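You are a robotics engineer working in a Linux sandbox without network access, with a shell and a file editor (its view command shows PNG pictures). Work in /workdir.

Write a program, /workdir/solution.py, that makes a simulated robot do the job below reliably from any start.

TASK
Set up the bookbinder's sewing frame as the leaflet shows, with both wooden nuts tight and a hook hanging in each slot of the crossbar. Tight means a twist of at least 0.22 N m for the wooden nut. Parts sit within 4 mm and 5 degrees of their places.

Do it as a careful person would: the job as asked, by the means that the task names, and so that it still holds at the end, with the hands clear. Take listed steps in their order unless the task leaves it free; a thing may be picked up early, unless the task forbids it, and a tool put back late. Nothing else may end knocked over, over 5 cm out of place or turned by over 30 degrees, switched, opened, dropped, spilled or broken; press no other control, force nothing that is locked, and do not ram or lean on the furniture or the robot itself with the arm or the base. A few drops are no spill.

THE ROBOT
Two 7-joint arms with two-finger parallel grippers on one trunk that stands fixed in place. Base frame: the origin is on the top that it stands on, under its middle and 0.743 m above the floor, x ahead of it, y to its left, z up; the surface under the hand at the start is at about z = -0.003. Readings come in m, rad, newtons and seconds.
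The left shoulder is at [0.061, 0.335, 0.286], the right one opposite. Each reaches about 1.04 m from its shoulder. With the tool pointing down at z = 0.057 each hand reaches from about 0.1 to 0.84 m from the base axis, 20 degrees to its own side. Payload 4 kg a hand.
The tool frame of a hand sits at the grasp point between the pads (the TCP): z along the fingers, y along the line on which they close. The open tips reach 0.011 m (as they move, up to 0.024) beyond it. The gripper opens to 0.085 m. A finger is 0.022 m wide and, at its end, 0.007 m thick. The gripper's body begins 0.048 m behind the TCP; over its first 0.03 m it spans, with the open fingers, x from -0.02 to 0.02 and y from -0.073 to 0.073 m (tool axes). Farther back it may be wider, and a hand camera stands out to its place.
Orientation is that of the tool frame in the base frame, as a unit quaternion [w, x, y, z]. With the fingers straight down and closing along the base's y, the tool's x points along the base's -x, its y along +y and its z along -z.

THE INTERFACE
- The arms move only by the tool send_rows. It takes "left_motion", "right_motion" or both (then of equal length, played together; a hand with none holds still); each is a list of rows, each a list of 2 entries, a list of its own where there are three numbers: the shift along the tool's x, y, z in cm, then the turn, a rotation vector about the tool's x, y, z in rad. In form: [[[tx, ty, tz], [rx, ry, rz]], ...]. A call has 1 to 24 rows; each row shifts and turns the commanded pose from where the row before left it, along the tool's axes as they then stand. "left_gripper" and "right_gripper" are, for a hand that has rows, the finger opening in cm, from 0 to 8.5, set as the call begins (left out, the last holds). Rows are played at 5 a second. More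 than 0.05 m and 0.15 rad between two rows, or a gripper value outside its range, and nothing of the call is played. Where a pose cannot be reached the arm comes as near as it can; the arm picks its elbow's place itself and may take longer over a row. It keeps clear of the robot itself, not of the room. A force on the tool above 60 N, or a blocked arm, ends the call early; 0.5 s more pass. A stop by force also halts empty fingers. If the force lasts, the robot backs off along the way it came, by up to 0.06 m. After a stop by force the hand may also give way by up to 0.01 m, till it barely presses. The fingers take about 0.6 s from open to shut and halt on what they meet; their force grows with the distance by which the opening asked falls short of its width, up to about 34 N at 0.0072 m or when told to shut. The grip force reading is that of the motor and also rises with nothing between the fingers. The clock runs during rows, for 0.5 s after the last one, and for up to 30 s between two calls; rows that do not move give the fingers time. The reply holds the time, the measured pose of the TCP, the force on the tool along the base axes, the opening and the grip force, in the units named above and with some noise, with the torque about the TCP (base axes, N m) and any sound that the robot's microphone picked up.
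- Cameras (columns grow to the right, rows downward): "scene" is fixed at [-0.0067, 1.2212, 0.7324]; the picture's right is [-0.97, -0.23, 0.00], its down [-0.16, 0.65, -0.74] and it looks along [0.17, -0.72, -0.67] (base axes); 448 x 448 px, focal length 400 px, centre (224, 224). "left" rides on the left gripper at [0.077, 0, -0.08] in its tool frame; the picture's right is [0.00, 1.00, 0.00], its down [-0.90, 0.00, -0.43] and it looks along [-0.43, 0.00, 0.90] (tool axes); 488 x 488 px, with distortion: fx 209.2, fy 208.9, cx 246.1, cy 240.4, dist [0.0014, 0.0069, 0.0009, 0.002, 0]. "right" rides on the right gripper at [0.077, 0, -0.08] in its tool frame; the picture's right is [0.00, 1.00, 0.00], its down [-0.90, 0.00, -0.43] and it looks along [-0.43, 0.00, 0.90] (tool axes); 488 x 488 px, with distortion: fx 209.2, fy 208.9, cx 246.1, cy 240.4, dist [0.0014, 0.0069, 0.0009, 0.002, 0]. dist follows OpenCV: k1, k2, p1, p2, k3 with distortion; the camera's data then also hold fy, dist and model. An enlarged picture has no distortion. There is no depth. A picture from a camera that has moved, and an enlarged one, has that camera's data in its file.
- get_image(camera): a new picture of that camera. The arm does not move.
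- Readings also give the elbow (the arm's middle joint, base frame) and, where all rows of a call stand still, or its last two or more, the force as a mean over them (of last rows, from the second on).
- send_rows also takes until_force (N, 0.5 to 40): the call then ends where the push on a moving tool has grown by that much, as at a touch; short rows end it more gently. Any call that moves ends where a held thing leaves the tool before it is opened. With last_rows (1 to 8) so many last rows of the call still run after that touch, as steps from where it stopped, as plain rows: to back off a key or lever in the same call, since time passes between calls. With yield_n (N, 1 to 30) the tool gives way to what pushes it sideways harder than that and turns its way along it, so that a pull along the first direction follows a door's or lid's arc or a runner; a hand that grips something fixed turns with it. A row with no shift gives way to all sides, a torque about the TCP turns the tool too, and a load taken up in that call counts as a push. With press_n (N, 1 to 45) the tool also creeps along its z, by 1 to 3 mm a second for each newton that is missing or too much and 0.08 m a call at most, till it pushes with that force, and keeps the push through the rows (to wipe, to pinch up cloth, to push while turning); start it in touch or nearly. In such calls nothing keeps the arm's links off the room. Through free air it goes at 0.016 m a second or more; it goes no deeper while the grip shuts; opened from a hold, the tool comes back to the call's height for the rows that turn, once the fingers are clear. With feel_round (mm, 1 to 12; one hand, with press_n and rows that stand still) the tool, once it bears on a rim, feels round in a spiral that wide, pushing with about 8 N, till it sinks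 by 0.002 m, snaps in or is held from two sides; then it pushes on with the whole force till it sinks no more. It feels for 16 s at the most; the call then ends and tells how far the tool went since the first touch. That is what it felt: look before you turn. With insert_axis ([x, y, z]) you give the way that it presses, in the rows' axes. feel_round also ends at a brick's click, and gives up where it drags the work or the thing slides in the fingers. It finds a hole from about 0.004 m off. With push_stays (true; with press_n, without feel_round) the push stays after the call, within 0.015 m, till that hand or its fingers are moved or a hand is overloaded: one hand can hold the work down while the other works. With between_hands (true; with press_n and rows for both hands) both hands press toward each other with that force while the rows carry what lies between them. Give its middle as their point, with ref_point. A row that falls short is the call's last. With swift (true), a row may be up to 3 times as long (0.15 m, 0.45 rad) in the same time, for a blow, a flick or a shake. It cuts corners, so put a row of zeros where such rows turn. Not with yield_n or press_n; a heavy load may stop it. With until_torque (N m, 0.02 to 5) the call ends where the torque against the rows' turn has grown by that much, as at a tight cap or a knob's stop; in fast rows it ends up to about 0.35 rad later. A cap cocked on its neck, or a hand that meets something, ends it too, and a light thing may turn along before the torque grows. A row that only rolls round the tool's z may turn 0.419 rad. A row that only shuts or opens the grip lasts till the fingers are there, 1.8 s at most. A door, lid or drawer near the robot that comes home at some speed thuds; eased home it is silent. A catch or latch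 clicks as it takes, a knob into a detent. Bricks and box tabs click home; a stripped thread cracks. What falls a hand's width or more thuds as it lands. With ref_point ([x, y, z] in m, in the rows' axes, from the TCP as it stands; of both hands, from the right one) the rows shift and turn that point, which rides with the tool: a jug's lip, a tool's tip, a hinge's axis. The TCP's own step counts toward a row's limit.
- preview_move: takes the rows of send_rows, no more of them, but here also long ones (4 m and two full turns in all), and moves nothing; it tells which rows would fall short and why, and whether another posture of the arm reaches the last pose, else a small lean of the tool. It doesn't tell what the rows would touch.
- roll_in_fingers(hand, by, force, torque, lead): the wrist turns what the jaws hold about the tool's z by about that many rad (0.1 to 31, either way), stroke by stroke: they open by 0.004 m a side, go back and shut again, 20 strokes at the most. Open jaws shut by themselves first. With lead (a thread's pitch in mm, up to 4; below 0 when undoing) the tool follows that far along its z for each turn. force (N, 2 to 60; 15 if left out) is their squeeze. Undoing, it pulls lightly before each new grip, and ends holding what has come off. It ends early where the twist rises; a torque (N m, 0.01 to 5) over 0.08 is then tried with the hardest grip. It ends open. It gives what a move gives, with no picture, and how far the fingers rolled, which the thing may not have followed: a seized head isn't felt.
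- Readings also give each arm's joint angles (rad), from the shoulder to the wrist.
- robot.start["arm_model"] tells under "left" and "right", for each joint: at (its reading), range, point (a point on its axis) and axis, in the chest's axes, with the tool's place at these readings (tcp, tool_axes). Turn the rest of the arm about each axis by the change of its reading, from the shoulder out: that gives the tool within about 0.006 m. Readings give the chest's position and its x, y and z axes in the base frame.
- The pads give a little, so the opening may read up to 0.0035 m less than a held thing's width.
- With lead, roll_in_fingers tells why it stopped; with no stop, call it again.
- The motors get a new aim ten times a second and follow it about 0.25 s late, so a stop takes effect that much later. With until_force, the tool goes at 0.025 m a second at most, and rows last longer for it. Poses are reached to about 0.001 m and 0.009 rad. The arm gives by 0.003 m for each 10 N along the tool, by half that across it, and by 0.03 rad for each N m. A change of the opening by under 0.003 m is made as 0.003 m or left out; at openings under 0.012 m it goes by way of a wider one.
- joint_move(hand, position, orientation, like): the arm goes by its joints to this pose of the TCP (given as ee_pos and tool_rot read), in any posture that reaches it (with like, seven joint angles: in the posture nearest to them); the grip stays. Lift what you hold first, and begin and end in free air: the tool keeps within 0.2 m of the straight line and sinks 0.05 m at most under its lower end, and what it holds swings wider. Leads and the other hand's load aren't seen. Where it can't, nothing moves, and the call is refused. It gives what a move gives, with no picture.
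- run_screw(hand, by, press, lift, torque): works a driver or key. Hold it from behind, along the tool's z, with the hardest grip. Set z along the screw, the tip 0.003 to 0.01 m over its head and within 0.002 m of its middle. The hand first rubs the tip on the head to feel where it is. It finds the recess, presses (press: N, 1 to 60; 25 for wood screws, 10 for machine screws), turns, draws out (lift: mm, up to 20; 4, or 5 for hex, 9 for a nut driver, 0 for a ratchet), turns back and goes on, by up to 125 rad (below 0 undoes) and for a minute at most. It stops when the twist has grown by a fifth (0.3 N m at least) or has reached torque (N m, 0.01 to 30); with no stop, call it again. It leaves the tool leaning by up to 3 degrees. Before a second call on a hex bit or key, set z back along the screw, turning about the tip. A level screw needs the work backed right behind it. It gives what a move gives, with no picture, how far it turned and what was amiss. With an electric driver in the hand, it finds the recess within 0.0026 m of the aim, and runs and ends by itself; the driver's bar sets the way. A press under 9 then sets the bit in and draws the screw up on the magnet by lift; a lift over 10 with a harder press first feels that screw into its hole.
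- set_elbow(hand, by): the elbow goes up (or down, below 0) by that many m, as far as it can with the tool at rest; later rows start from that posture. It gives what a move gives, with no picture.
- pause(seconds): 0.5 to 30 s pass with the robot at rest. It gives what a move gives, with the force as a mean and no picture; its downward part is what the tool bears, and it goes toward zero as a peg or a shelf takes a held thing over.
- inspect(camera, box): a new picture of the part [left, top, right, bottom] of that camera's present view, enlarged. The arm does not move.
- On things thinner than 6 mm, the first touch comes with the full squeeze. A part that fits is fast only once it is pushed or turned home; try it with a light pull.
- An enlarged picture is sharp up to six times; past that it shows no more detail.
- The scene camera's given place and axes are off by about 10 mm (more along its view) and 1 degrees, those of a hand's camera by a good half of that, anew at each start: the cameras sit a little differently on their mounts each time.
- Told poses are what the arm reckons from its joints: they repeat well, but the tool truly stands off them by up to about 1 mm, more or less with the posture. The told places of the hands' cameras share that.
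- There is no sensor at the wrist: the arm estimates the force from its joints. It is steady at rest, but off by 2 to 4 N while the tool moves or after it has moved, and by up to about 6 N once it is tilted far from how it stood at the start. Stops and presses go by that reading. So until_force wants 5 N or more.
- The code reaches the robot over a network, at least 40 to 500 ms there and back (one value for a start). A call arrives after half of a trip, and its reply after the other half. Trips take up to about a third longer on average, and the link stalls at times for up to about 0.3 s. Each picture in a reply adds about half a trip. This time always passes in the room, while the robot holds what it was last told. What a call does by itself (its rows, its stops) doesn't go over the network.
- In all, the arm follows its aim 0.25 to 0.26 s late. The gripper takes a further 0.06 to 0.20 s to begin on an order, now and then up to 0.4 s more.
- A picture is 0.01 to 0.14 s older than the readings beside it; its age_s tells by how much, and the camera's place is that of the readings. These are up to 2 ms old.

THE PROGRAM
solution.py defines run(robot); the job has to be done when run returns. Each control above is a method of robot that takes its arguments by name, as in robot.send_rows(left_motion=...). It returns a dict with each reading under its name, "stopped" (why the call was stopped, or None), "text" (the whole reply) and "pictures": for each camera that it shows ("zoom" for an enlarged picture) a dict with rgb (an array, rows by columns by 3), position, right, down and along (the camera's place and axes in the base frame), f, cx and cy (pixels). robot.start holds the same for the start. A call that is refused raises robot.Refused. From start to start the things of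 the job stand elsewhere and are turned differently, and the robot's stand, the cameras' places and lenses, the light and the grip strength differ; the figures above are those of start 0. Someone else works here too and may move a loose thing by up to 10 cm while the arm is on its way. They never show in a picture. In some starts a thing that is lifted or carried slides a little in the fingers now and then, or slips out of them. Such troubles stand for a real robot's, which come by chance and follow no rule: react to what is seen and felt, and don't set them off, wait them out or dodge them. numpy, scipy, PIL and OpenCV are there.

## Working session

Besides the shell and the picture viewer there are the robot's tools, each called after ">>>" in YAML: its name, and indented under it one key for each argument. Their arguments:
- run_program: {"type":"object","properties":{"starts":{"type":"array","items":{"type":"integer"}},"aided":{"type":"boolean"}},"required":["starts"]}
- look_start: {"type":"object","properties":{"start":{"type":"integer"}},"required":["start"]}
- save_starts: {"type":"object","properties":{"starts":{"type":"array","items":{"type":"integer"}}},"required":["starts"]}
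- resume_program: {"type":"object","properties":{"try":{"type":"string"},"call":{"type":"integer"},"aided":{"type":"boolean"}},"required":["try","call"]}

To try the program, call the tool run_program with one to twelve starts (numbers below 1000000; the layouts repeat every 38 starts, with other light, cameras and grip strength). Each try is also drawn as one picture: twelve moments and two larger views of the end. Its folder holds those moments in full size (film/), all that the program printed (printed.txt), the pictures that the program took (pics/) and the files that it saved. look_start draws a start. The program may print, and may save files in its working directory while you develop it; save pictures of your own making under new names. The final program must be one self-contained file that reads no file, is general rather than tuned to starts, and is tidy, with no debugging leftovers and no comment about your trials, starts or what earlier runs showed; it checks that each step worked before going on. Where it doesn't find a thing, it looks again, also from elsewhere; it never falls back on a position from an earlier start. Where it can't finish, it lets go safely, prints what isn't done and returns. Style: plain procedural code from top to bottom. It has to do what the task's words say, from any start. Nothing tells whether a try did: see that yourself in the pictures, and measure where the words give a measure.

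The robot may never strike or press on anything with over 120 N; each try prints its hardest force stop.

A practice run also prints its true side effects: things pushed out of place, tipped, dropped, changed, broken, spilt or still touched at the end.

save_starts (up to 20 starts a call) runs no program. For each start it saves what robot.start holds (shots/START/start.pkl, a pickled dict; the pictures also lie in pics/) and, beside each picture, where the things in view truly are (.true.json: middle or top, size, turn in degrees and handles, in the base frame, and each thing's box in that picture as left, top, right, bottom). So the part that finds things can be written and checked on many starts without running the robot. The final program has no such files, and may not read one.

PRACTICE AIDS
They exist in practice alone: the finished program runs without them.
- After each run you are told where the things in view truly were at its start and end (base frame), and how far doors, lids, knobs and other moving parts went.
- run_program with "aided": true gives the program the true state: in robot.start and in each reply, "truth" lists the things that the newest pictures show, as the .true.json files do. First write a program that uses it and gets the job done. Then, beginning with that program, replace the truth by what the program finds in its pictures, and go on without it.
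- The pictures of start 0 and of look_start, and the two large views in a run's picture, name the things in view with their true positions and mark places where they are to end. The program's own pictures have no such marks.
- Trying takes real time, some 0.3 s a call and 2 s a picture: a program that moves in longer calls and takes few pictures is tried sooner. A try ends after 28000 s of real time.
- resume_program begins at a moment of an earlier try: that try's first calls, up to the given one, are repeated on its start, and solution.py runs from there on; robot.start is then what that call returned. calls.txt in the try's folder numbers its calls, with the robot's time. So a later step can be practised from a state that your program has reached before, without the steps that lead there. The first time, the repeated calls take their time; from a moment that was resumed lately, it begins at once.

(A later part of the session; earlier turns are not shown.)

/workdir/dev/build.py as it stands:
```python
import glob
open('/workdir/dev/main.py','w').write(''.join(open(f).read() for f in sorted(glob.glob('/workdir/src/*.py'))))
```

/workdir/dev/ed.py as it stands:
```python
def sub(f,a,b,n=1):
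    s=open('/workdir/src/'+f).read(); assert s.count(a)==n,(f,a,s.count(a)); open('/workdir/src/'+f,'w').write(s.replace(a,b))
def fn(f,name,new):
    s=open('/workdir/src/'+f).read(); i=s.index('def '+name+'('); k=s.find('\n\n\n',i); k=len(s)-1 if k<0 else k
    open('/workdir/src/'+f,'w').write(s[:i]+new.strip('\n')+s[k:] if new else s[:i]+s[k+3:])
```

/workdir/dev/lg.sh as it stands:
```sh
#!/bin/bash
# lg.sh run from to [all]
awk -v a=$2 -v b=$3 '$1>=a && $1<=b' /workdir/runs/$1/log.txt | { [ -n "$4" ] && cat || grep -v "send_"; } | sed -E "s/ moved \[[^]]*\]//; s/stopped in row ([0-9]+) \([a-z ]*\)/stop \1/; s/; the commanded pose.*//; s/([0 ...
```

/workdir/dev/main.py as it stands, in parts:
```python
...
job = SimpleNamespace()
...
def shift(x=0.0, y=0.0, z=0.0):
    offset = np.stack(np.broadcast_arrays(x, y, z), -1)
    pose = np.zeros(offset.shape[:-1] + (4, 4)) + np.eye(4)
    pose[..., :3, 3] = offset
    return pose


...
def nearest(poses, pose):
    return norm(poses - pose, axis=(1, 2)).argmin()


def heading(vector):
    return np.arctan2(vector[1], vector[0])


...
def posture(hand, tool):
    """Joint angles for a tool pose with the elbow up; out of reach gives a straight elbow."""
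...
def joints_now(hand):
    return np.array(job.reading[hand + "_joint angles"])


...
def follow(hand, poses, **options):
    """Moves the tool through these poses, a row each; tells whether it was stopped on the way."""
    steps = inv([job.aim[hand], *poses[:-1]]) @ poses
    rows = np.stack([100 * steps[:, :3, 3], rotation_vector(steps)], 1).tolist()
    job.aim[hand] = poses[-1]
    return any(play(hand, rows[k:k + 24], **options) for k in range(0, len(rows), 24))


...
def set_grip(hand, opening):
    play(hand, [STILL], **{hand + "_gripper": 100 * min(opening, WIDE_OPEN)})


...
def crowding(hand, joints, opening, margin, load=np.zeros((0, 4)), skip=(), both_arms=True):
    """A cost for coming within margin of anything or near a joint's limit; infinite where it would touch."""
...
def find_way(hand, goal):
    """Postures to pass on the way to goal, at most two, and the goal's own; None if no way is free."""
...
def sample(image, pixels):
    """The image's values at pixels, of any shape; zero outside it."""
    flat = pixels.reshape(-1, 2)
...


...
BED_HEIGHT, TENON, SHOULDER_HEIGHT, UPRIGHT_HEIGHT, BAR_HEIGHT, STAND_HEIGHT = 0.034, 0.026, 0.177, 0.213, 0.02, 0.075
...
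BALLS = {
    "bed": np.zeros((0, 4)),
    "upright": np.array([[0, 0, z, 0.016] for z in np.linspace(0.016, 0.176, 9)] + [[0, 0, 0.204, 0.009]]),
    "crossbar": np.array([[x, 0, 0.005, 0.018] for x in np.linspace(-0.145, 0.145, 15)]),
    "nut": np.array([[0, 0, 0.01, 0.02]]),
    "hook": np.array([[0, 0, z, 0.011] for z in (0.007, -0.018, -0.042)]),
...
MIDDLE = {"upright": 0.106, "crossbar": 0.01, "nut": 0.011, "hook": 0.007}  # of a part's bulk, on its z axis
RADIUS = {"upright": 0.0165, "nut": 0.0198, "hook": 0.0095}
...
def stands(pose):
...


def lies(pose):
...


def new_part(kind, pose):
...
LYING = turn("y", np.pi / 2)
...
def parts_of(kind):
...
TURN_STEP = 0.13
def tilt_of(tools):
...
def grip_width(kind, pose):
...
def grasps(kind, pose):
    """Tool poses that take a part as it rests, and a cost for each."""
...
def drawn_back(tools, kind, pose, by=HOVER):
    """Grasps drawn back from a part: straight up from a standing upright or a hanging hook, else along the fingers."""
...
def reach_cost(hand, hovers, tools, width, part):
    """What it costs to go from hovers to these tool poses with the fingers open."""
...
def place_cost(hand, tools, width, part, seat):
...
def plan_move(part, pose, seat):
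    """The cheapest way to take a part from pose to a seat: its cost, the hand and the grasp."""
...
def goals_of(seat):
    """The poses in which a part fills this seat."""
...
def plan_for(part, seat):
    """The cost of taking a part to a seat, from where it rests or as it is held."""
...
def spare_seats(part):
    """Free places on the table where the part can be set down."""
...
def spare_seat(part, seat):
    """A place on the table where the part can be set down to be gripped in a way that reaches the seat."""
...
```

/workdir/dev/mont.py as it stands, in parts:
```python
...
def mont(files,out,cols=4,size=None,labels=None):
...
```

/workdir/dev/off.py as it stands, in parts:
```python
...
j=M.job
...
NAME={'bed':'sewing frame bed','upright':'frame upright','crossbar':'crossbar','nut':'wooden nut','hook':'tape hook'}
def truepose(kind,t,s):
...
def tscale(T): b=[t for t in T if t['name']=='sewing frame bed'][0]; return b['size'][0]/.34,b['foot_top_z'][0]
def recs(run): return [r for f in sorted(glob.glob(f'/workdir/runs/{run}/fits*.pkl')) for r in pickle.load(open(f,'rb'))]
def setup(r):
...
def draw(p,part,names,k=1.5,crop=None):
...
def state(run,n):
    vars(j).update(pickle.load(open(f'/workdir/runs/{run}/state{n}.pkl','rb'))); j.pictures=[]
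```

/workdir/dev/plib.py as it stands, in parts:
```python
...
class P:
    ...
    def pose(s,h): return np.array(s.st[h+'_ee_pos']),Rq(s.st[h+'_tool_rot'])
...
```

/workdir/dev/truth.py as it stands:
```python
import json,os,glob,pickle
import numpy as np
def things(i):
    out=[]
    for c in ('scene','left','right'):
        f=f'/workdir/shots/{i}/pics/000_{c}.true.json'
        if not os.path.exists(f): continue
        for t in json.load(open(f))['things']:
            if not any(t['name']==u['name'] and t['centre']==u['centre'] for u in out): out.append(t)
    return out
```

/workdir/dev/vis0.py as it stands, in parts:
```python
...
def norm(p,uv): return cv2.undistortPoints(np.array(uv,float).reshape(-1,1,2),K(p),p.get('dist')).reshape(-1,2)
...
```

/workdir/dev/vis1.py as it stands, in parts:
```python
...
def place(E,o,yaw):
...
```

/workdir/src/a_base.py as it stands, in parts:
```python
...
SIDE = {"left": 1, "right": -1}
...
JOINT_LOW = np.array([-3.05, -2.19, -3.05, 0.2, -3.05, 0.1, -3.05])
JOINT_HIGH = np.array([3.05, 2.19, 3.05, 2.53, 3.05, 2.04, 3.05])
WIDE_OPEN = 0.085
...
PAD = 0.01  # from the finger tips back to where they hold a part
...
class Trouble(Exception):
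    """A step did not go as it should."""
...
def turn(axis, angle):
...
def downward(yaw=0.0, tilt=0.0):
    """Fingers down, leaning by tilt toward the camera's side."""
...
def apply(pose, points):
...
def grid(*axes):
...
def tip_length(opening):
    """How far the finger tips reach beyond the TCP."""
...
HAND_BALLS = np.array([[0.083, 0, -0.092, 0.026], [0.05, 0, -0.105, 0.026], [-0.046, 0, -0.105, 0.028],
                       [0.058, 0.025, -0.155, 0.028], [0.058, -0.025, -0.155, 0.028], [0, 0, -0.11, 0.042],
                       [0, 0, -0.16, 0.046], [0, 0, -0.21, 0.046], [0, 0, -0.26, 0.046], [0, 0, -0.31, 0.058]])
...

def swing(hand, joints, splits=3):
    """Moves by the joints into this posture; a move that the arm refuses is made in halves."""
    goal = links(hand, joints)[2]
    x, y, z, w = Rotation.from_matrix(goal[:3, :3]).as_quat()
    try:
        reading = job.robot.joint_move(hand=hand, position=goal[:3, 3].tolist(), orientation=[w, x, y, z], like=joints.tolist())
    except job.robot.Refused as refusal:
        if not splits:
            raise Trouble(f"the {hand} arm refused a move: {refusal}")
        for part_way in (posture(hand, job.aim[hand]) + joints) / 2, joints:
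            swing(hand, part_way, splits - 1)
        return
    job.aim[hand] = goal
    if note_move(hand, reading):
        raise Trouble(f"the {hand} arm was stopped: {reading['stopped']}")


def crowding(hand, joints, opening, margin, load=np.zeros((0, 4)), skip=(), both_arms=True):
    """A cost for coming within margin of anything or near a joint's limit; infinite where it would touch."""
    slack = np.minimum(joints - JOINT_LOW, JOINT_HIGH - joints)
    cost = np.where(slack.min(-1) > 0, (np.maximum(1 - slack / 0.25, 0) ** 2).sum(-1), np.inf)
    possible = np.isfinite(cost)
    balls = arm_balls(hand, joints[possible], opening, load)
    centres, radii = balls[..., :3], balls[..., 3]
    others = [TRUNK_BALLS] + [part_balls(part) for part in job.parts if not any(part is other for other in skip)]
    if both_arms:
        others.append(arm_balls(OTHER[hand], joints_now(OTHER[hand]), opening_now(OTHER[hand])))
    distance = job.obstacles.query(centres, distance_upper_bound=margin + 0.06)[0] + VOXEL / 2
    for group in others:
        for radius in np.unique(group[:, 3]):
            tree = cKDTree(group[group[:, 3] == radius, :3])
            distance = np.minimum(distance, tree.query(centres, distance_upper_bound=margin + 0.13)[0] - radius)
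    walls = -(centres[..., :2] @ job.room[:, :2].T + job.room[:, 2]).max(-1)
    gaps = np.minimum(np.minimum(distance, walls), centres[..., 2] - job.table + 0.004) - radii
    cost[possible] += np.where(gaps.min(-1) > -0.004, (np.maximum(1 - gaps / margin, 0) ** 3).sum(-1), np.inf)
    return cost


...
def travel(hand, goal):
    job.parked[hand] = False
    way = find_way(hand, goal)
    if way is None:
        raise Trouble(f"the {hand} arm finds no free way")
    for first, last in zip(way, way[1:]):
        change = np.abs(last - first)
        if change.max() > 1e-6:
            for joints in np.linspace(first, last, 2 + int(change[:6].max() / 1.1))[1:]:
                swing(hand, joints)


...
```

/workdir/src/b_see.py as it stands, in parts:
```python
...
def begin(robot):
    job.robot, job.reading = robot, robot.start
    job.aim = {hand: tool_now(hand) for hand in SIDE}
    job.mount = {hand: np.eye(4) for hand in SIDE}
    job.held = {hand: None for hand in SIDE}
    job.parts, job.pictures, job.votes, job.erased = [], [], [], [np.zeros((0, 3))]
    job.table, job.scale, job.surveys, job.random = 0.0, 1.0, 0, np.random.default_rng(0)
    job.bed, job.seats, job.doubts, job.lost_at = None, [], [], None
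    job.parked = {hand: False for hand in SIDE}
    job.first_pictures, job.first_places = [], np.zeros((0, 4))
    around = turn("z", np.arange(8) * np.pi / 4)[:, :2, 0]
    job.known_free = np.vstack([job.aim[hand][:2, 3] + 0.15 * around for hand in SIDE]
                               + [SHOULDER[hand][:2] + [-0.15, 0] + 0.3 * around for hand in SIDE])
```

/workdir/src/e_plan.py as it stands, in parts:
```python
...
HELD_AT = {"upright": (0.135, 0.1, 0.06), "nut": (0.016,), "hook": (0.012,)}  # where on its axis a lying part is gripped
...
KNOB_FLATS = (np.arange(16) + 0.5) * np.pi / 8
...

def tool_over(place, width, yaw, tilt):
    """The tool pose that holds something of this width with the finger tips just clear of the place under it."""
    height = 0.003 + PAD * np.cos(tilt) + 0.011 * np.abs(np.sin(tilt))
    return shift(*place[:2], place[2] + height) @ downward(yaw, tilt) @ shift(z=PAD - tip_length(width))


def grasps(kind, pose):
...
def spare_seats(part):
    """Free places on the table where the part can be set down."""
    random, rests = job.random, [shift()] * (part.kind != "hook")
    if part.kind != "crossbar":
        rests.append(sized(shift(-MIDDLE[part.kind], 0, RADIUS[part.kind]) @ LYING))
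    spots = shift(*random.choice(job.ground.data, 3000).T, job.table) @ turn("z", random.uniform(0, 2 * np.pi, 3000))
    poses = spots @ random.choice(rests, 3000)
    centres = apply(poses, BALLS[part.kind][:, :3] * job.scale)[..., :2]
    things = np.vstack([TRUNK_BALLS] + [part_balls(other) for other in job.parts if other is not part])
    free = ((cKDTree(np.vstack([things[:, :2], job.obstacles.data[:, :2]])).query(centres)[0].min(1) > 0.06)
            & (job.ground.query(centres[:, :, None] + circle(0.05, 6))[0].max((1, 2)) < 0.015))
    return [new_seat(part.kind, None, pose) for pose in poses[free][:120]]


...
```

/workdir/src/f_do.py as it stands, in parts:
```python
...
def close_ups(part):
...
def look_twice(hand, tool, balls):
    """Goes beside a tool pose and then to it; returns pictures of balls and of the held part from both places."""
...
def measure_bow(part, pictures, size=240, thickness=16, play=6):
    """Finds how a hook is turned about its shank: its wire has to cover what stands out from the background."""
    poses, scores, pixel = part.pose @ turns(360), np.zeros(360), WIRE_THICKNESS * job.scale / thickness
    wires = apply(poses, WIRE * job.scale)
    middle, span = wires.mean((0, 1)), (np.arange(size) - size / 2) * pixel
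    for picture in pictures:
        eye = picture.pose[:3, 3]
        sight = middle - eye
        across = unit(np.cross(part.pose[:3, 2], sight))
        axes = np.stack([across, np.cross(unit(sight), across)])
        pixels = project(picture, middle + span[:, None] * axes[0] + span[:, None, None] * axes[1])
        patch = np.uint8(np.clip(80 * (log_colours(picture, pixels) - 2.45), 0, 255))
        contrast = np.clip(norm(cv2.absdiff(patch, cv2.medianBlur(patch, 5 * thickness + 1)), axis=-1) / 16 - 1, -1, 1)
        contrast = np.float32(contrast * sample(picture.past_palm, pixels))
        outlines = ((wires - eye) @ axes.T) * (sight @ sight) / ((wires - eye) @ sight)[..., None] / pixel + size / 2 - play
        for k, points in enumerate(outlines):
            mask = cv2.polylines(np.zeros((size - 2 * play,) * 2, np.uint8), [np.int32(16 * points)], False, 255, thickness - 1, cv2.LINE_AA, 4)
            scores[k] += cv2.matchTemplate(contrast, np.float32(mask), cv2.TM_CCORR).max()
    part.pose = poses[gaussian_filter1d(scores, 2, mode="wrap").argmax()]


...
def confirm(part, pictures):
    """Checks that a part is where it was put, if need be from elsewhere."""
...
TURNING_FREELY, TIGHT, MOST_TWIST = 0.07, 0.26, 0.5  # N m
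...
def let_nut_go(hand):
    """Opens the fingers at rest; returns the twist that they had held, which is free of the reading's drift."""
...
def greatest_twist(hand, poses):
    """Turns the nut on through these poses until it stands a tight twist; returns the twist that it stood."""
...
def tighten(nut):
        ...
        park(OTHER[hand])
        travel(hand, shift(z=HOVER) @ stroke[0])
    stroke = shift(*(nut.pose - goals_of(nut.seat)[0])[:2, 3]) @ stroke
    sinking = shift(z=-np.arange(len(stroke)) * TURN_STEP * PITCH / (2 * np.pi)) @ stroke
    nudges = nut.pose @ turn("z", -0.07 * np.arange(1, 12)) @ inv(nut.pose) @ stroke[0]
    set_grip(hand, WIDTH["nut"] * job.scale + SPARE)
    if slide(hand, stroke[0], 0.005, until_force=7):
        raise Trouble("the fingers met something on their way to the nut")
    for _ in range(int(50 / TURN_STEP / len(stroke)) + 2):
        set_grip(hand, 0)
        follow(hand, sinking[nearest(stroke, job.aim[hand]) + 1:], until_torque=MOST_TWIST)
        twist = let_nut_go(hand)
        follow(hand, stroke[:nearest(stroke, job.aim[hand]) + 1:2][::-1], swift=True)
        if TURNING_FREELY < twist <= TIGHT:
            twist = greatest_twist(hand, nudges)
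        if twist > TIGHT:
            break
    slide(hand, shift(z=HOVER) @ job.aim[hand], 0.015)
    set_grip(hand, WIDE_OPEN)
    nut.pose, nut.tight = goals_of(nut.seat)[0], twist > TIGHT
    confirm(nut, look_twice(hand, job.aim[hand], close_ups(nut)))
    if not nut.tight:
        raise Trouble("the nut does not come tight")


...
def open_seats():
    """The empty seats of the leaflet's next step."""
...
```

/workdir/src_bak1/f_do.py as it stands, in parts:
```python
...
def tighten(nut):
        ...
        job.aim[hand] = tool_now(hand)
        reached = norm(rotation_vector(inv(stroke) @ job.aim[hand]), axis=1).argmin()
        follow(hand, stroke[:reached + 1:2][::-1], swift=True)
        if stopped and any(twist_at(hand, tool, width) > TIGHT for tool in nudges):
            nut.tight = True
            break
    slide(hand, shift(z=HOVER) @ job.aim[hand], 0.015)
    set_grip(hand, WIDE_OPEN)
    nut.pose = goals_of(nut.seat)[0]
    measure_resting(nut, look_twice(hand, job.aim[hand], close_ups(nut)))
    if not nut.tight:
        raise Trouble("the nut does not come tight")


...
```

```bash
cd /workdir/dev; python - <<'E'
from ed import *
sub('f_do.py','''        contrast = np.clip(norm(cv2.absdiff(patch, cv2.medianBlur(patch, 5 * thickness + 1)), axis=-1) / 16 - 1, -1, 1)
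        contrast = np.float32(contrast * sample(picture.past_palm, pixels))
''','''        yellower = (np.float32(patch) - cv2.medianBlur(patch, 5 * thickness + 1)) @ [0.5, 0.5, -1]
        contrast = np.float32(np.clip(yellower / 10 - 1, -1, 1) * sample(picture.past_palm, pixels))
''')
sub('f_do.py','its wire has to cover what stands out from the background','its brass wire has to cover what is yellower than the background')
sub('f_do.py','''    for _ in range(int(50 / TURN_STEP / len(stroke)) + 2):
        set_grip(hand, 0)
        follow(hand, sinking[nearest(stroke, job.aim[hand]) + 1:], until_torque=MOST_TWIST)
        twist = let_nut_go(hand)
        follow(hand, stroke[:nearest(stroke, job.aim[hand]) + 1:2][::-1], swift=True)
        if TURNING_FREELY < twist <= TIGHT:
            twist = greatest_twist(hand, nudges)
        if twist > TIGHT:
            break
''','''    stops = 0
    for _ in range(int(50 / TURN_STEP / len(stroke)) + 3):
        set_grip(hand, 0)
        stops = stops + 1 if follow(hand, sinking[nearest(stroke, job.aim[hand]) + 1:], until_torque=MOST_TWIST) else 0
        resists = let_nut_go(hand) > TURNING_FREELY or stops > 0
        follow(hand, stroke[:nearest(stroke, job.aim[hand]) + 1:2][::-1], swift=True)
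        if resists and (greatest_twist(hand, nudges) > TIGHT or stops > 2):
            nut.tight = True
            break
''')
sub('f_do.py','''    nut.pose, nut.tight = goals_of(nut.seat)[0], twist > TIGHT
    confirm(nut, look_twice(hand, job.aim[hand], close_ups(nut)))
''','''    nut.pose = goals_of(nut.seat)[0]
    confirm(nut, look_twice(hand, job.aim[hand], close_ups(nut)))
    nut.tight &= nut.pose[2, 3] < goals_of(nut.seat)[0, 2, 3] + 0.004
''')
E
cat > p7.py <<'E'
from off import *
from numpy.linalg import norm,inv
for run,n in(('029_start29',1),('029_start34',6),('029_start15',1)):
    state(run,n); print('==',run,'bed',j.bed.pose[:3,3],np.degrees(M.heading(j.bed.pose[:3,0])),'scale',j.scale,'table',j.table)
    seats=M.open_seats()
    for part in M.parts_of('hook'):
        if part.seat: continue
        print('hook',part.pose[:3,3],'z',part.pose[:3,2],'x',part.pose[:3,0])
        picks,costs=M.grasps('hook',part.pose); w=M.grip_width('hook',part.pose)
        if M.stands(part.pose): continue
        for hand in M.SIDE:
            rc=M.reach_cost(hand,M.drawn_back(picks,'hook',part.pose),picks,w,part); print(hand,'reach',(rc+costs).round(0))
        holds=inv(part.pose)@picks; tools=M.goals_of(seats[0])[0]@holds
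        print('tilt at seat',np.degrees(M.tilt_of(tools)).round(0),'\n y.z',tools[:,2,1].round(2))
        for seat in seats:
            for hand in M.SIDE: print(hand,'place',M.place_cost(hand,M.goals_of(seat)[:,None]@holds,w,part,seat).min(0).round(0))
        sp=M.spare_seats(part); a=np.array([M.plan_for(part,s) for s in sp]); 
        for seat in seats:
            b=np.array([M.plan_move(part,s.pose,seat)[0] for s in sp]); print(len(sp),np.isfinite(a).sum(),np.isfinite(b).sum())
E
python p7.py
```

```text
== 029_start29 bed [0.3251 0.3648 0.0265] -86.52473968651756 scale 1.0198552678797341 table -0.007239894769032577
hook [0.3431 0.084  0.0017] z [ 0.403  -0.9088  0.1083] x [-0.9128 -0.4077 -0.0248]
left reach [inf inf inf inf inf  6.  5.  5.  5.  5.  6.  6.  6.  7.  5.  5.  5.  5.  5.  5.  6. inf inf inf inf inf]
right reach [inf inf inf inf inf  6.  5.  5.  5.  5.  5.  5.  5.  6.  5.  5.  5.  5.  5.  5.  5.  5.  8. inf inf inf]
tilt at seat [-135. -127. -118. -110. -101.  -92.  -84.  -75.  -67.  -58.  -49.  -41.  -32.   32.   41.   49.   58.   67.   75.   84.   92.  101.  110.  118.  127.  135.] 
 y.z [-0. -0. -0. -0. -0. -0. -0. -0. -0. -0. -0. -0. -0.  0.  0.  0.  0.  0.  0.  0.  0.  0.  0.  0.  0.  0.]
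left place [inf inf inf inf inf inf inf inf inf inf inf inf inf inf inf inf inf inf inf inf inf inf inf inf inf inf]
right place [inf inf inf inf inf inf inf inf inf inf inf inf inf inf inf inf inf inf inf inf inf inf inf inf inf inf]
120 79 0
== 029_start34 bed [0.547  0.3021 0.0301] -133.7033522750197 scale 0.9704152446701811 table -0.002854384052535526
hook [0.2868 0.0103 0.0053] z [-0.7328 -0.6706  0.115 ] x [-0.6709  0.7403  0.042 ]
left reach [inf inf inf inf inf inf inf inf inf inf inf inf inf inf inf inf inf inf inf inf inf inf inf inf inf inf]
right reach [inf inf inf inf inf inf inf inf inf inf inf inf inf inf inf inf inf inf inf inf inf inf inf inf inf inf]
tilt at seat [-135. -126. -118. -109. -101.  -92.  -83.  -75.  -66.  -58.  -49.  -40.  -32.   32.   40.   49.   58.   66.   75.   83.   92.  101.  109.  118.  126.  135.] 
 y.z [-0. -0. -0. -0. -0. -0. -0. -0. -0. -0. -0. -0. -0.  0.  0.  0.  0.  0.  0.  0.  0.  0.  0.  0.  0.  0.]
left place [inf inf inf inf inf inf inf inf inf inf  5.  5.  4. inf inf inf inf inf inf inf inf inf inf inf inf inf]
right place [inf inf inf inf inf inf inf inf inf inf inf inf inf inf inf inf inf inf inf inf inf inf inf inf inf inf]
left place [inf inf inf inf inf inf inf inf inf inf  6.  5.  4. inf inf inf inf inf inf inf inf inf inf inf inf inf]
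right place [inf inf inf inf inf inf inf inf inf inf inf inf inf inf inf inf inf inf inf inf inf inf inf inf inf inf]
120 0 0
120 0 17
hook [0.5879 0.2308 0.0049] z [-0.8579 -0.4925  0.1463] x [-0.5087  0.8542 -0.1075]
left reach [inf inf 12. 10.  9. 10. 12. inf inf inf inf inf inf inf inf inf inf inf inf inf 12. 10. 10. 11. inf inf]
right reach [inf inf inf inf inf inf inf inf inf inf inf inf inf inf inf inf inf inf inf inf inf inf inf inf inf inf]
tilt at seat [-133. -125. -116. -107.  -99.  -90.  -82.  -73.  -64.  -56.  -47.  -39.  -30.   30.   39.   47.   56.   64.   73.   82.   90.   99.  107.  116.  125.  133.] 
 y.z [ 0.  0.  0.  0.  0.  0.  0.  0.  0.  0.  0.  0.  0. -0. -0. -0. -0. -0. -0. -0. -0. -0. -0. -0. -0. -0.]
left place [inf inf inf inf inf inf inf inf inf inf  5.  5.  4. inf inf inf inf inf inf inf inf inf inf inf inf inf]
right place [inf inf inf inf inf inf inf inf inf inf inf inf inf inf inf inf inf inf inf inf inf inf inf inf inf inf]
left place [inf inf inf inf inf inf inf inf inf inf  5.  5.  4. inf inf inf inf inf inf inf inf inf inf inf inf inf]
right place [inf inf inf inf inf inf inf inf inf inf inf inf inf inf inf inf inf inf inf inf inf inf inf inf inf inf]
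120 76 0
120 76 11
== 029_start15 bed [ 0.2915 -0.0648  0.0297] 0.9405939501984405 scale 1.0821570188555611 table -0.005859305583459425
hook [ 0.3584 -0.1039  0.0363] z [-0.9999 -0.0054  0.0144] x [-0.0023  0.9782  0.2076]
left reach [inf inf inf inf inf inf inf inf inf inf inf inf inf inf inf inf inf inf inf inf inf inf inf inf inf inf]
right reach [inf inf inf inf inf inf inf inf inf inf inf inf inf inf inf inf inf inf inf inf inf inf inf inf inf inf]
tilt at seat [-141. -132. -124. -115. -106.  -98.  -89.  -81.  -72.  -63.  -55.  -46.  -38.   38.   46.   55.   63.   72.   81.   89.   98.  106.  115.  124.  132.  141.] 
 y.z [ 0.  0.  0.  0.  0.  0.  0.  0.  0.  0.  0.  0.  0. -0. -0. -0. -0. -0. -0. -0. -0. -0. -0. -0. -0. -0.]
left place [inf inf inf inf inf inf inf inf inf inf inf inf inf inf inf inf inf inf inf inf inf inf inf inf inf inf]
right place [inf inf inf inf inf inf inf inf inf inf inf  5.  5. inf inf inf inf inf inf inf inf inf inf inf inf inf]
120 0 29
```

```bash
cd /workdir; for f in runs/02[1-9]_*/log.txt; do awk -v r=$(basename $(dirname $f)) '/< pick_up/{t=$1} /!! (put_down|pick_up).*slipped/{printf "%s %s %s %.0f; ", r, $3, $5, $1-t}' $f; done; echo; cd dev; cat > v2.py <<'E'
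from off import *
ims=[]
for run,idx in(('029_start29',[-1]),('029_start34',[-1,-2,-3]),('029_start15',[-1])):
    R=[r for r in recs(run) if r['kind']=='hook' and r['tag']=='rest' and not M.stands(r['after']) and r['support']>.5]
    for r in R[-2:]:
        part,pics=setup(r); part.pose=r['after']; ims+=[draw(pics[k],part,['hook','shank'],1) for k in(2,3)]
mont(ims,'/tmp/a.png',4)
E
python v2.py
```

```text
024_start18 pick_up upright 55; 024_start18 put_down hook 6; 024_start19 put_down upright 4; 024_start19 put_down hook 13; 025_start21 pick_up crossbar 109; 026_start18 put_down nut 6; 026_start19 pick_up upright 123; 026_start21 put_down crossbar 6; 026_start29 put_down nut 3; 026_start33 put_down crossbar 3; 026_start34 pick_up upright 75; 029_start15 put_down hook 30; 029_start18 put_down upright 3; 029_start19 put_down upright 3; 029_start19 put_down nut 4; 029_start21 put_down crossbar 5; 029_start29 put_down hook 7; 029_start34 put_down nut 3; 029_start34 pick_up nut 107; 029_start34 put_down hook 5; 029_start34 put_down hook 9; 
```

View /tmp/a.png

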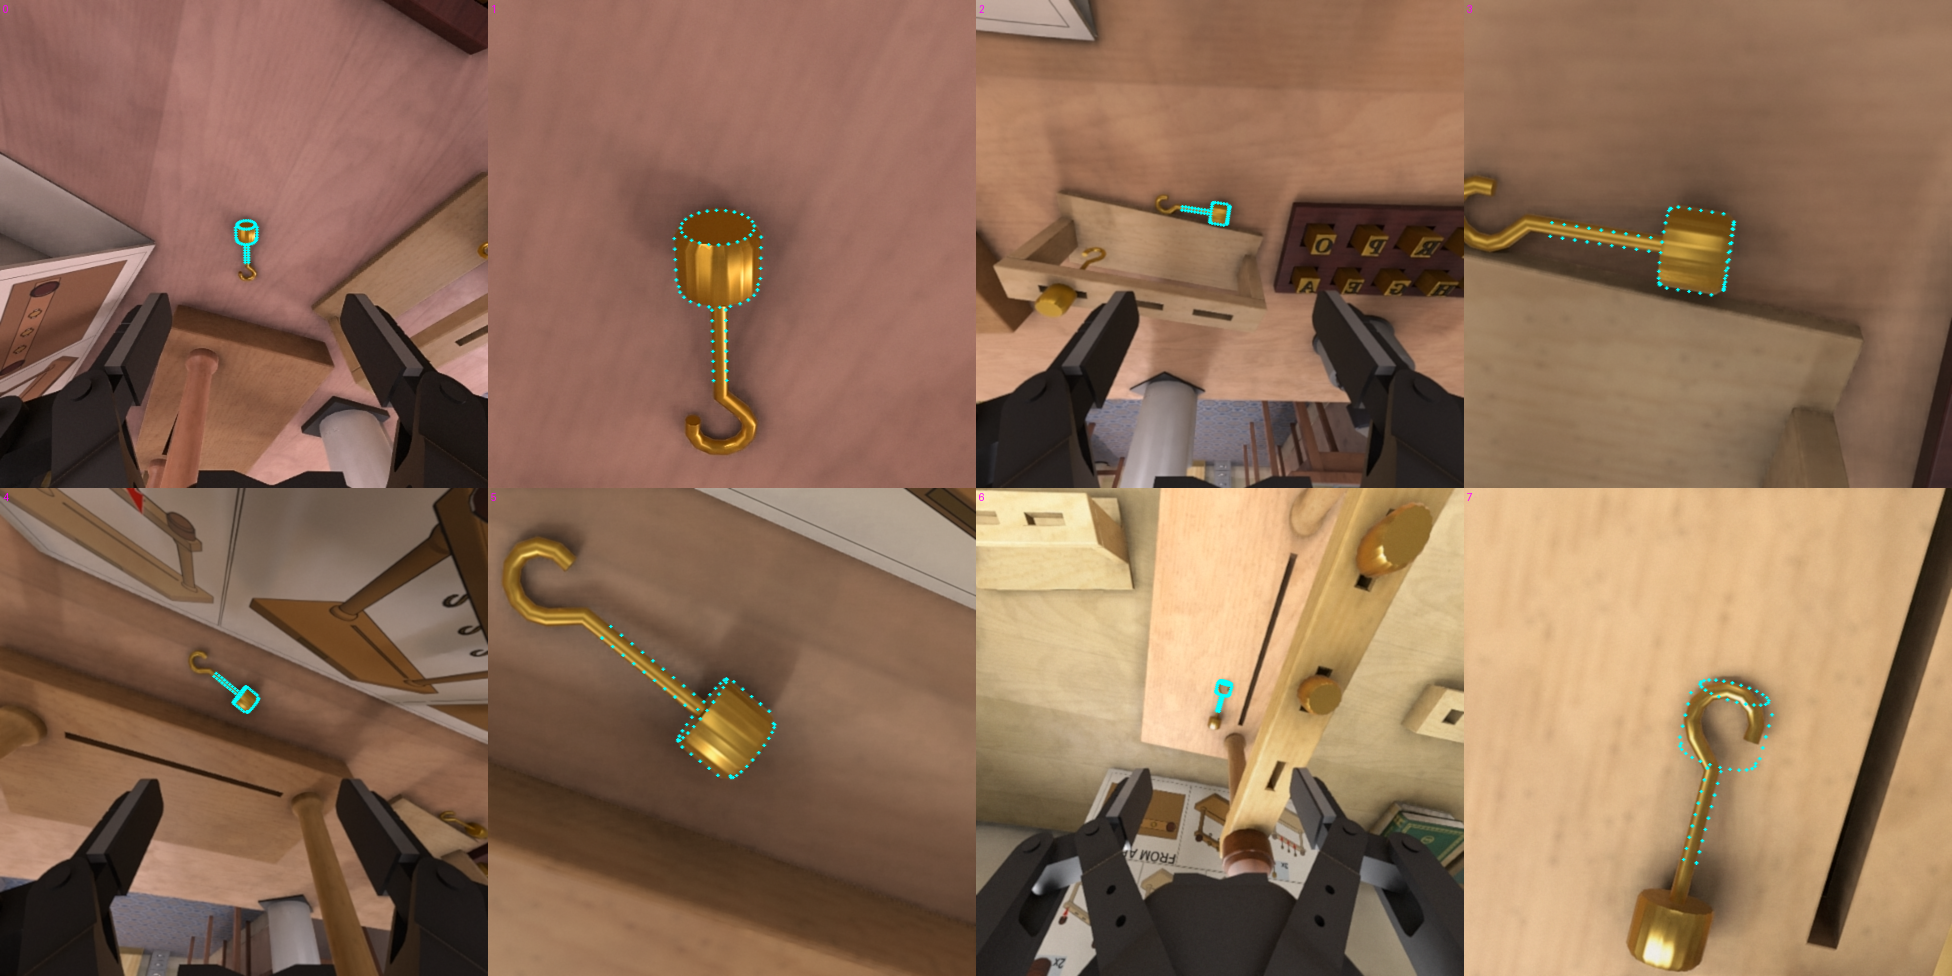

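```bash
cd /workdir/dev; ./lg.sh 029_start13 380 422; ./lg.sh 029_start34 1200 1470; cat > p8.py <<'E'
from off import *
from numpy.linalg import norm,inv
state('029_start13',0)
print('bed',j.bed.pose[:3,3],np.degrees(M.heading(j.bed.pose[:3,0])))
for p in j.parts: print(p.kind,p.pose[:3,3],p.pose[:3,2],bool(p.seat))
for h in M.SIDE: print(h,j.aim[h][:3,3],M.joints_now(h))
part=[p for p in M.parts_of('upright') if not p.seat][0]; seat=M.open_seats()[0]
c,h,g=M.plan_move(part,part.pose,seat); print(c,h)
if np.isinf(c): seat=M.spare_seat(part,seat); print('spare',seat.pose[:3,3],seat.pose[:3,2]); c,h,g=M.plan_move(part,part.pose,seat)
hov=M.drawn_back(g,part.kind,part.pose); print(c,h,hov,M.posture(h,hov))
t=time.time(); print(M.find_way(h,hov),time.time()-t)
for y in(-.07,.07): s=hov@M.shift(y=y); print(M.crowding(h,M.posture(h,s[None]),.085,.06),M.find_way(h,s) is not None)
print(M.crowding(h,M.posture(h,hov[None]),.085,.06),M.crowding(h,M.posture(h,hov[None]),.04,.06),M.crowding(h,M.posture(h,hov[None]),.04,.06,both_arms=False))
picks,costs=M.grasps(part.kind,part.pose); w=M.grip_width(part.kind,part.pose)
for hand in M.SIDE: print(hand,(M.reach_cost(hand,M.drawn_back(picks,part.kind,part.pose),picks,w,part)+costs).round(0).reshape(-1,13))
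E
python p8.py
```

```text
 390.8 held upright sup 0.85 at [ 446. -192. 182.] err [-0.1 0. 0.1] yaw 0.3 tilt 0.2/0
 390.8 base bed sup 0.90 at [ 312. -147. 12.] err [ 0.1 -0.7 0.1] yaw 0.3 tilt 0.0/0
 405.2 < lower short -0.8
 416.4 rest upright sup 0.90 at [ 446. -192. 107.] err [-0.1 -0.2 0. ] yaw 0.3 tilt 0.0/0
 416.4 > pick_up upright upright
 416.4 !! pick_up the right arm finds no free way state 0
 421.4 > pick_up upright upright
 421.4 !! pick_up the right arm finds no free way state 1
1200.5 joint l {} p [0.3135, 0.0471, 0.2133] F [0.3, 1.5, -0.1] M [-0.22, 0.14, -0.04] w 0.0 stopped (left hand): the held thing left the tool
1200.5 !! put_down the hook slipped out of the fingers state 2
1204.2 > seek hook
1204.2 > survey 
1270.6 suspect 3 hook 1 at [957. 432. 51.] err [ 368.1 85. -124.5] yaw 48.2 tilt 0.0/0
1270.6 suspect 3 hook 1 at [987. 394. 52.] err [ 398.2 46.9 -124. ] yaw 62.6 tilt 0.0/0
1270.6 suspect 3 hook 1 at [1039. 389. 51.] err [ 449.9 42.1 -124.7] yaw 44.5 tilt 0.0/0
1270.6 > look_at hook 
1289.4 rest hook sup 0.21 at [960. 430. 54.] err [ 371.3 83. -121.6] yaw 15.2 tilt 0.0/0
1289.4 > look_at hook 
1296.7 rest hook sup 0.28 at [984. 395. 52.] err [ 394.6 48.2 -123.8] yaw -88.0 tilt 0.0/0
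1296.7 > look_at hook 
1296.7 !! look_at the left arm finds no free way state 3
1296.7 !! seek the left arm finds no free way state 4
1300.8 > seek hook
1300.8 > survey
1413.3 suspect 4 hook 42 at [280. 2. -20.] err [-20.7 -20.6 -22.8] yaw 63.1 tilt 0.0/82
1413.3 suspect 4 hook 42 at [317. 38. -20.] err [ 16.5 14.6 -22.8] yaw -61.3 tilt 0.0/82
1413.3 suspect 4 hook 42 at [303. 14. -1.] err [ 2.1 -9. -3.9] yaw 22.1 tilt 0.0/82
1413.3 > look_at hook 
1436.8 rest hook sup 0.96 at [301. 23. 3.] err [-0.5 -0.1 0.1] yaw 0.2 tilt 83.4/82
1436.8 > pick_up hook hook
1452.6 rest hook sup 0.90 at [332. 106. 52.] err [ 0.5 -0.8 0.7] yaw -0.3 tilt 0.0/0
1459.1 rest hook sup 0.91 at [332. 106. 52.] err [ 0.5 -1. 0.7] yaw -0.0 tilt 0.0/0
1463.1 < pick_up left tilt -0
1463.1 > put_down left hook
bed [ 0.3132 -0.1948  0.0288] -178.70432500781826
crossbar [ 0.3293  0.0682 -0.0061] [0. 0. 1.] False
upright [ 0.4459 -0.1922  0.0023] [0. 0. 1.] True
nut [ 0.1035  0.1322 -0.0055] [0. 0. 1.] False
nut [ 0.3378  0.4299 -0.0059] [0. 0. 1.] False
hook [ 0.286  -0.4007  0.0712] [0. 0. 1.] False
hook [ 0.2693 -0.3494  0.0706] [0. 0. 1.] False
hook [ 0.3024 -0.4519  0.0706] [0. 0. 1.] False
upright [0.1906 0.2127 0.0125] [-1.     -0.0013 -0.0097] False
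left [0.0244 0.7786 0.42  ] [-1.611  0.332  0.068  1.091 -0.024  1.714 -1.543]
right [ 0.4473 -0.1973  0.2776] [ 0.002  0.262  0.012  1.759 -0.49   1.189 -1.319]
3.7136698395124004 right
3.7136698395124004 right [[ 0.6216  0.0013  0.7833 -0.0073]
 [ 0.0008 -1.      0.001   0.2124]
 [ 0.7833  0.     -0.6216  0.0645]
 [ 0.      0.      0.      1.    ]] [ 2.0899  1.1466  0.      1.1224  0.7536  1.4681 -2.4086]
None 0.5661427974700928
[2.3695] False
[0.3605] False
[0.3677] [0.6852] [0.6852]
left [[inf inf inf inf inf inf inf inf inf inf inf inf inf]
 [inf  2. inf inf inf inf inf inf inf inf inf inf inf]
 [inf inf  4. inf inf inf inf inf inf inf inf inf inf]
 [inf inf inf inf inf inf inf inf inf inf inf inf inf]
 [inf inf inf inf inf inf inf inf inf inf inf inf inf]
 [inf inf inf inf inf inf inf inf inf inf inf inf inf]]
right [[inf inf  2.  2.  3.  8. inf inf inf inf inf inf  3.]
 [inf inf inf inf inf inf inf  8.  4.  2.  2.  2. inf]
 [inf inf  3.  2.  2.  3. inf inf inf inf inf inf inf]
 [inf inf inf inf inf inf inf  4.  3.  2.  2.  2.  3.]
 [inf inf inf  4.  3.  4.  5. inf inf inf inf inf inf]
 [inf inf inf inf inf inf  5.  4.  3.  3.  3.  4. inf]]
```

View /workdir/runs/029_start13/film.png

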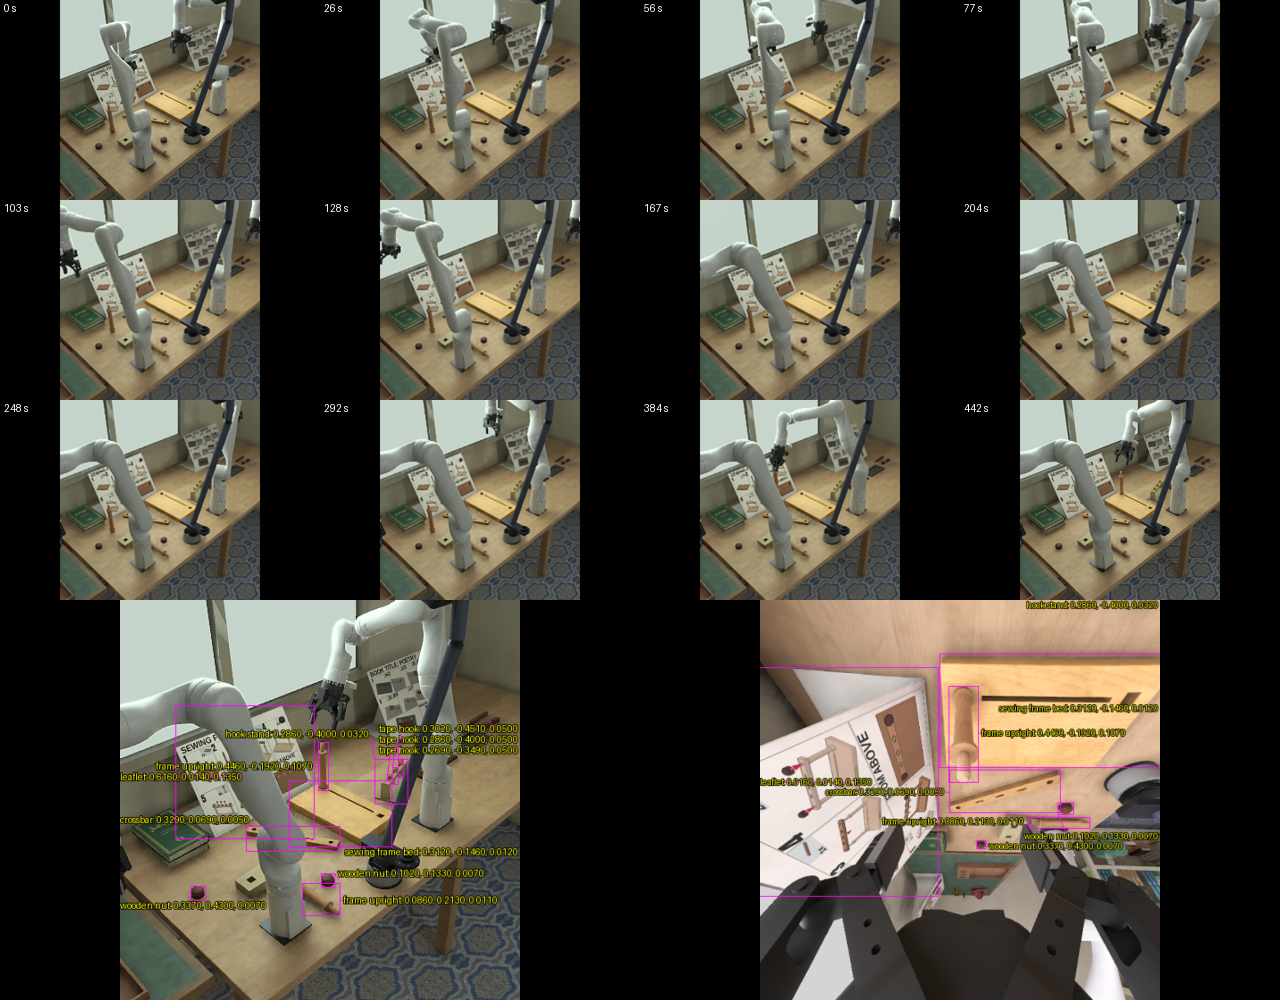

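```bash
cd /workdir/dev; python - <<'E'
from ed import *
sub('a_base.py','JOINT_HIGH = np.array([3.05, 2.19,','JOINT_HIGH = np.array([1.7, 2.19,')
sub('a_base.py','''    possible = np.isfinite(cost)
''','''    cost += sum(20 * np.exp(-4 * ((joints - dead_end) ** 2).sum(-1)) for dead_end in job.dead_ends[hand])
    possible = np.isfinite(cost)
''')
sub('a_base.py','''    """A cost for coming within margin of anything or near a joint's limit; infinite where it would touch."""''','''    """A cost for coming within margin of anything, near a joint's limit or near a dead end; infinite at a touch."""''')
sub('a_base.py','''def swing(hand, joints, splits=3):''','''def dead_end(hand, joints, why):
    """Notes a posture that the arm could not get to, so that later plans shun it."""
    job.dead_ends[hand].append(joints)
    return Trouble(f"the {hand} arm {why}")


def swing(hand, joints, splits=3):''')
sub('a_base.py','''raise Trouble(f"the {hand} arm refused a move: {refusal}")''','''raise dead_end(hand, joints, f"refused a move: {refusal}")''')
sub('a_base.py','''raise Trouble(f"the {hand} arm was stopped: {reading['stopped']}")''','''raise dead_end(hand, joints_now(hand), f"was stopped: {reading['stopped']}")''')
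sub('a_base.py','''raise Trouble(f"the {hand} arm finds no free way")''','''raise dead_end(hand, posture(hand, goal), "finds no free way")''')
sub('a_base.py','((joints - dead_end) ** 2).sum(-1)) for dead_end in','((joints - shunned) ** 2).sum(-1)) for shunned in')
sub('b_see.py','''    job.parked = {hand: False for hand in SIDE}
''','''    job.parked = {hand: False for hand in SIDE}
    job.dead_ends = {hand: [] for hand in SIDE}
''')
fn('e_plan.py','tool_over','''
def tool_over(place, width, yaw, tilt):
    """The tool pose that holds something of this width with the finger tips just clear of the place under it."""
    height = 0.003 + PAD * np.cos(tilt) + 0.011 * np.abs(np.sin(tilt))
    return shift(*place.T) @ shift(z=height) @ downward(yaw, tilt) @ shift(z=PAD - tip_length(width))
''')
fn('e_plan.py','grasps','''
def holds_on(kind, pose):
    """Where a part can be gripped: places on its x and z axes, how far the tips may go below that, and their yaw."""
    if kind == "crossbar":
        return grid([0, -0.03, 0.03, -0.06, 0.06], [0], [0], [0, np.pi])
    if lies(pose):
        by_the_faces = grid([0], [MIDDLE[kind]], [0], [] if kind == "upright" else [-np.pi / 2, np.pi / 2])
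        return np.vstack([grid([0], HELD_AT[kind], [RADIUS[kind]], [0, np.pi]), by_the_faces])
    lowest = SHOULDER_HEIGHT if kind == "upright" else 0 if stands(pose) else 2 * MIDDLE[kind]
    return grid([0], [lowest], [0], KNOB_FLATS if kind == "hook" else np.arange(16) * np.pi / 8)


def grasps(kind, pose):
    """Tool poses that take a part as it rests, and a cost for each."""
    x, z, below, yaws, tilts = np.array([[*hold, tilt] for hold in holds_on(kind, pose) for tilt in np.arange(-6, 7) * 0.15]).T
    places = apply(pose, np.c_[x, 0 * x, z] * job.scale) - np.outer(below * job.scale, [0, 0, 1])
    tools = tool_over(places, grip_width(kind, pose), heading(pose[:3, 2 * lies(pose)]) + yaws, tilts)
    costs = 30 * np.hypot(x, z - z[0])
    if lies(pose):
        costs += 2 * np.sin(yaws) ** 2
    elif kind == "hook":  # its bow shows best at an angle
        costs += 4 * np.cos(yaws) ** 8 + np.sin(yaws) ** 8
    room = cKDTree(apply(pose, BALLS[kind][:, :3] * job.scale)).query(apply(tools, HAND_BALLS[:, :3]))[0] - HAND_BALLS[:, 3]
    return tools, np.where(room.min(1) > 0.015, costs, np.inf)
''')
sub('e_plan.py','RADIUS[part.kind]) @ LYING))','RADIUS[part.kind]) @ LYING @ turn("z", np.pi / 2)))')
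E
sed -i "s/^    vars(j).update(pickle/    j.dead_ends={h:[] for h in M.SIDE}; vars(j).update(pickle/" off.py
cat > p9.py <<'E'
from off import *
from numpy.linalg import norm,inv
from scipy.spatial import cKDTree
state('029_start29',1); hook=[p for p in M.parts_of('hook') if not p.seat][0]
picks,costs=M.grasps('hook',hook.pose); H=(inv(hook.pose)@picks)[7:12]
j.room=np.array([[1,0,-9.]])
for i in range(38):
    T=things(i if i!=9 else 47)
    try: b=[t for t in T if t['name']==NAME['bed']][0]
    except IndexError: print(i,'no bed'); continue
    j.scale,j.table=tscale(T); j.bed=M.new_part('bed',truepose('bed',b,j.scale)); pts=[np.array([[9,9,9.]])]
    for t in T:
        if t['name'] not in NAME.values():
            g=M.grid(*[np.linspace(-s/2,s/2,int(s/.015)+2) for s in t['size']]); pts.append(M.apply(M.shift(*t['centre'])@M.turn('z',np.radians(t['yaw'])),g))
    j.obstacles=cKDTree(np.vstack(pts)); j.parts=[]
    for _ in range(3):
        for s in M.open_seats(): p=M.new_part(s.kind,M.goals_of(s)[0]); p.seat=s; j.parts.append(p)
    out=[]
    for s in M.open_seats():
        s.symmetry=2; tools=M.goals_of(s)[:,None]@H
        c=np.array([M.reach_cost(h,M.shift(z=.12)@tools,tools,.02,hook) for h in M.SIDE])
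        out.append(' '.join('%3.0f'%x for x in c.min((0,1))))
    print('%2d'%i,j.bed.pose[:2,3].round(2),'%4.0f'%b['yaw'],' | '.join(out))
print(np.degrees(M.tilt_of(tools[0])))
E
python p9.py
```

```text
 0 [0.33 0.32]  169   4   3   3   3   3 |   4   3   3   3   3 |   4   3   3   3   3
 1 [0.5  0.29]  -90   5   4 inf inf inf |   5   3   3   3   3 |   4   3   3   3   3
 2 [0.33 0.41]  147   4   3   3   3   3 |   4   3   3   3   3 | inf   7   5   4   3
 3 [0.26 0.4 ]  144   4   3   3   3   3 | inf inf inf   3   3 | inf inf inf   3   3
 4 [0.41 0.31]  133   4   3   3   3   3 |   4   3   3   3   3 |   4   3   3   3   3
 5 [0.31 0.47]   65 inf inf   4   3   3 |   4   4   3   3   3 |   4   3   3   3   3
 6 [0.35 0.36]  -23   4   3   4   3   3 |   4   3   3   3   3 |   4   3   3   3   3
 7 [0.3 0.3]    0   4   3   3   3   3 |   4   3   3   3   3 |   4   3   3   3   3
 8 [0.29 0.24]  167   4   3   3   3   3 |   4   3   3   3   3 |   4   3   3   3   3
 9 [0.39 0.33]   49   5   3   3   3   3 | inf inf   4   3   3 |   4   3   3   3   3
10 [0.3  0.46]    3   4   3   3   3   3 |   4   3   3   3   3 |   4   3   3   3   3
11 [0.48 0.35]  -42   4   3   3   3   3 |   4   3   3   3   3 |   4   3   3   3   3
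12 [0.4  0.36]  -35   4   3   3   3   3 |   4   3   3   3   3 |   4   3   3   3   3
13 [ 0.31 -0.19] -179   4   3   3   3   3 |   4   3   3   3   3 |   4   3   3   3   3
14 [0.49 0.29] -130   4   3   3   3   3 |   4   4   3   3   3 | inf inf inf   3   3
15 [ 0.29 -0.07]    1 inf inf inf   3   3 |   5   4   3   3   3 |   4   3   3   3   3
16 [0.54 0.33] -132   3   3   3   3   3 |   3   3   3   3   3 |   4   3   3   3   3
17 [ 0.32 -0.1 ]    1 inf inf   3   3   3 |   4   3   3   3   3 |   4   3   3   3   3
18 [0.41 0.38]  -77 inf inf inf inf inf | inf inf inf   3 inf | inf inf   4   3   3
19 [0.31 0.4 ]   96 inf inf inf inf   3 | inf inf inf inf   3 | inf inf inf inf   3
20 [0.31 0.16]  151   4   3   3   3   3 |   3   3   3   3   3 |   3   3   3   3   3
21 [0.26 0.12]  -27   4   3   3   3   3 |   4   3   3   3   3 |   4   3   3   3   3
22 [0.48 0.45]  -26   4   4   3   3   3 |   4   3   3   3   3 |   4   3   3   3   3
23 [0.49 0.33]  -67   4   3   3   3   3 |   3   3   3   3   3 |   3   3   3   3   3
24 [0.4  0.43]  -19   5   4   4   3   3 |   4   3   3   3   3 |   4   3   3   3   3
25 [0.36 0.21] -155   4   3   3   3   3 |   4   3   3   3   3 |   4   3   3   3   3
26 [0.32 0.27]   -4   4   3   3   3   3 |   4   3   3   3   3 |   4   3   3   3   3
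27 [ 0.31 -0.07]   16   4   4   3   3   3 |   4   3   3   3   3 |   4   3   3   3   3
28 [0.39 0.3 ]  -42   4   3   3   3   3 |   3   3   3   3   3 |   3   3   3   3   3
29 [0.33 0.36]  -87 inf inf inf inf   3 | inf inf inf inf   3 | inf inf inf inf   3
30 [0.48 0.32]  -51   3   3   3   3   3 |   3   3   3   3   3 |   3   3   3   3   3
31 [0.36 0.37]    7   3   3   3   3   3 |   3   3   3   3   3 |   3   3   3   3   3
32 [0.3  0.42]    1   4   3   3   3   3 |   4   3   3   3   3 |   4   3   3   3   3
33 [0.31 0.45]    5   4   3   3   3   3 |   4   3   3   3   3 |   4   3   3   3   3
34 [0.55 0.3 ] -134   4   3   3   3   3 |   4   3   3   3   3 |   4   3   3   3   3
35 [ 0.25 -0.13]   65   5   3   3   3   3 | inf   4   3   3   3 | inf inf   3   3   3
36 [0.42 0.5 ]  -13   4   4   3   3   3 |   4   3   3   3   3 |   4   3   3   3   3
37 [ 0.3  -0.06]  -11   5   4   3   3   3 |   4   3   3   3   3 |   4   3   3   3   3
[-75.1894 -66.5951 -58.0007 -49.4063 -40.812 ]
```

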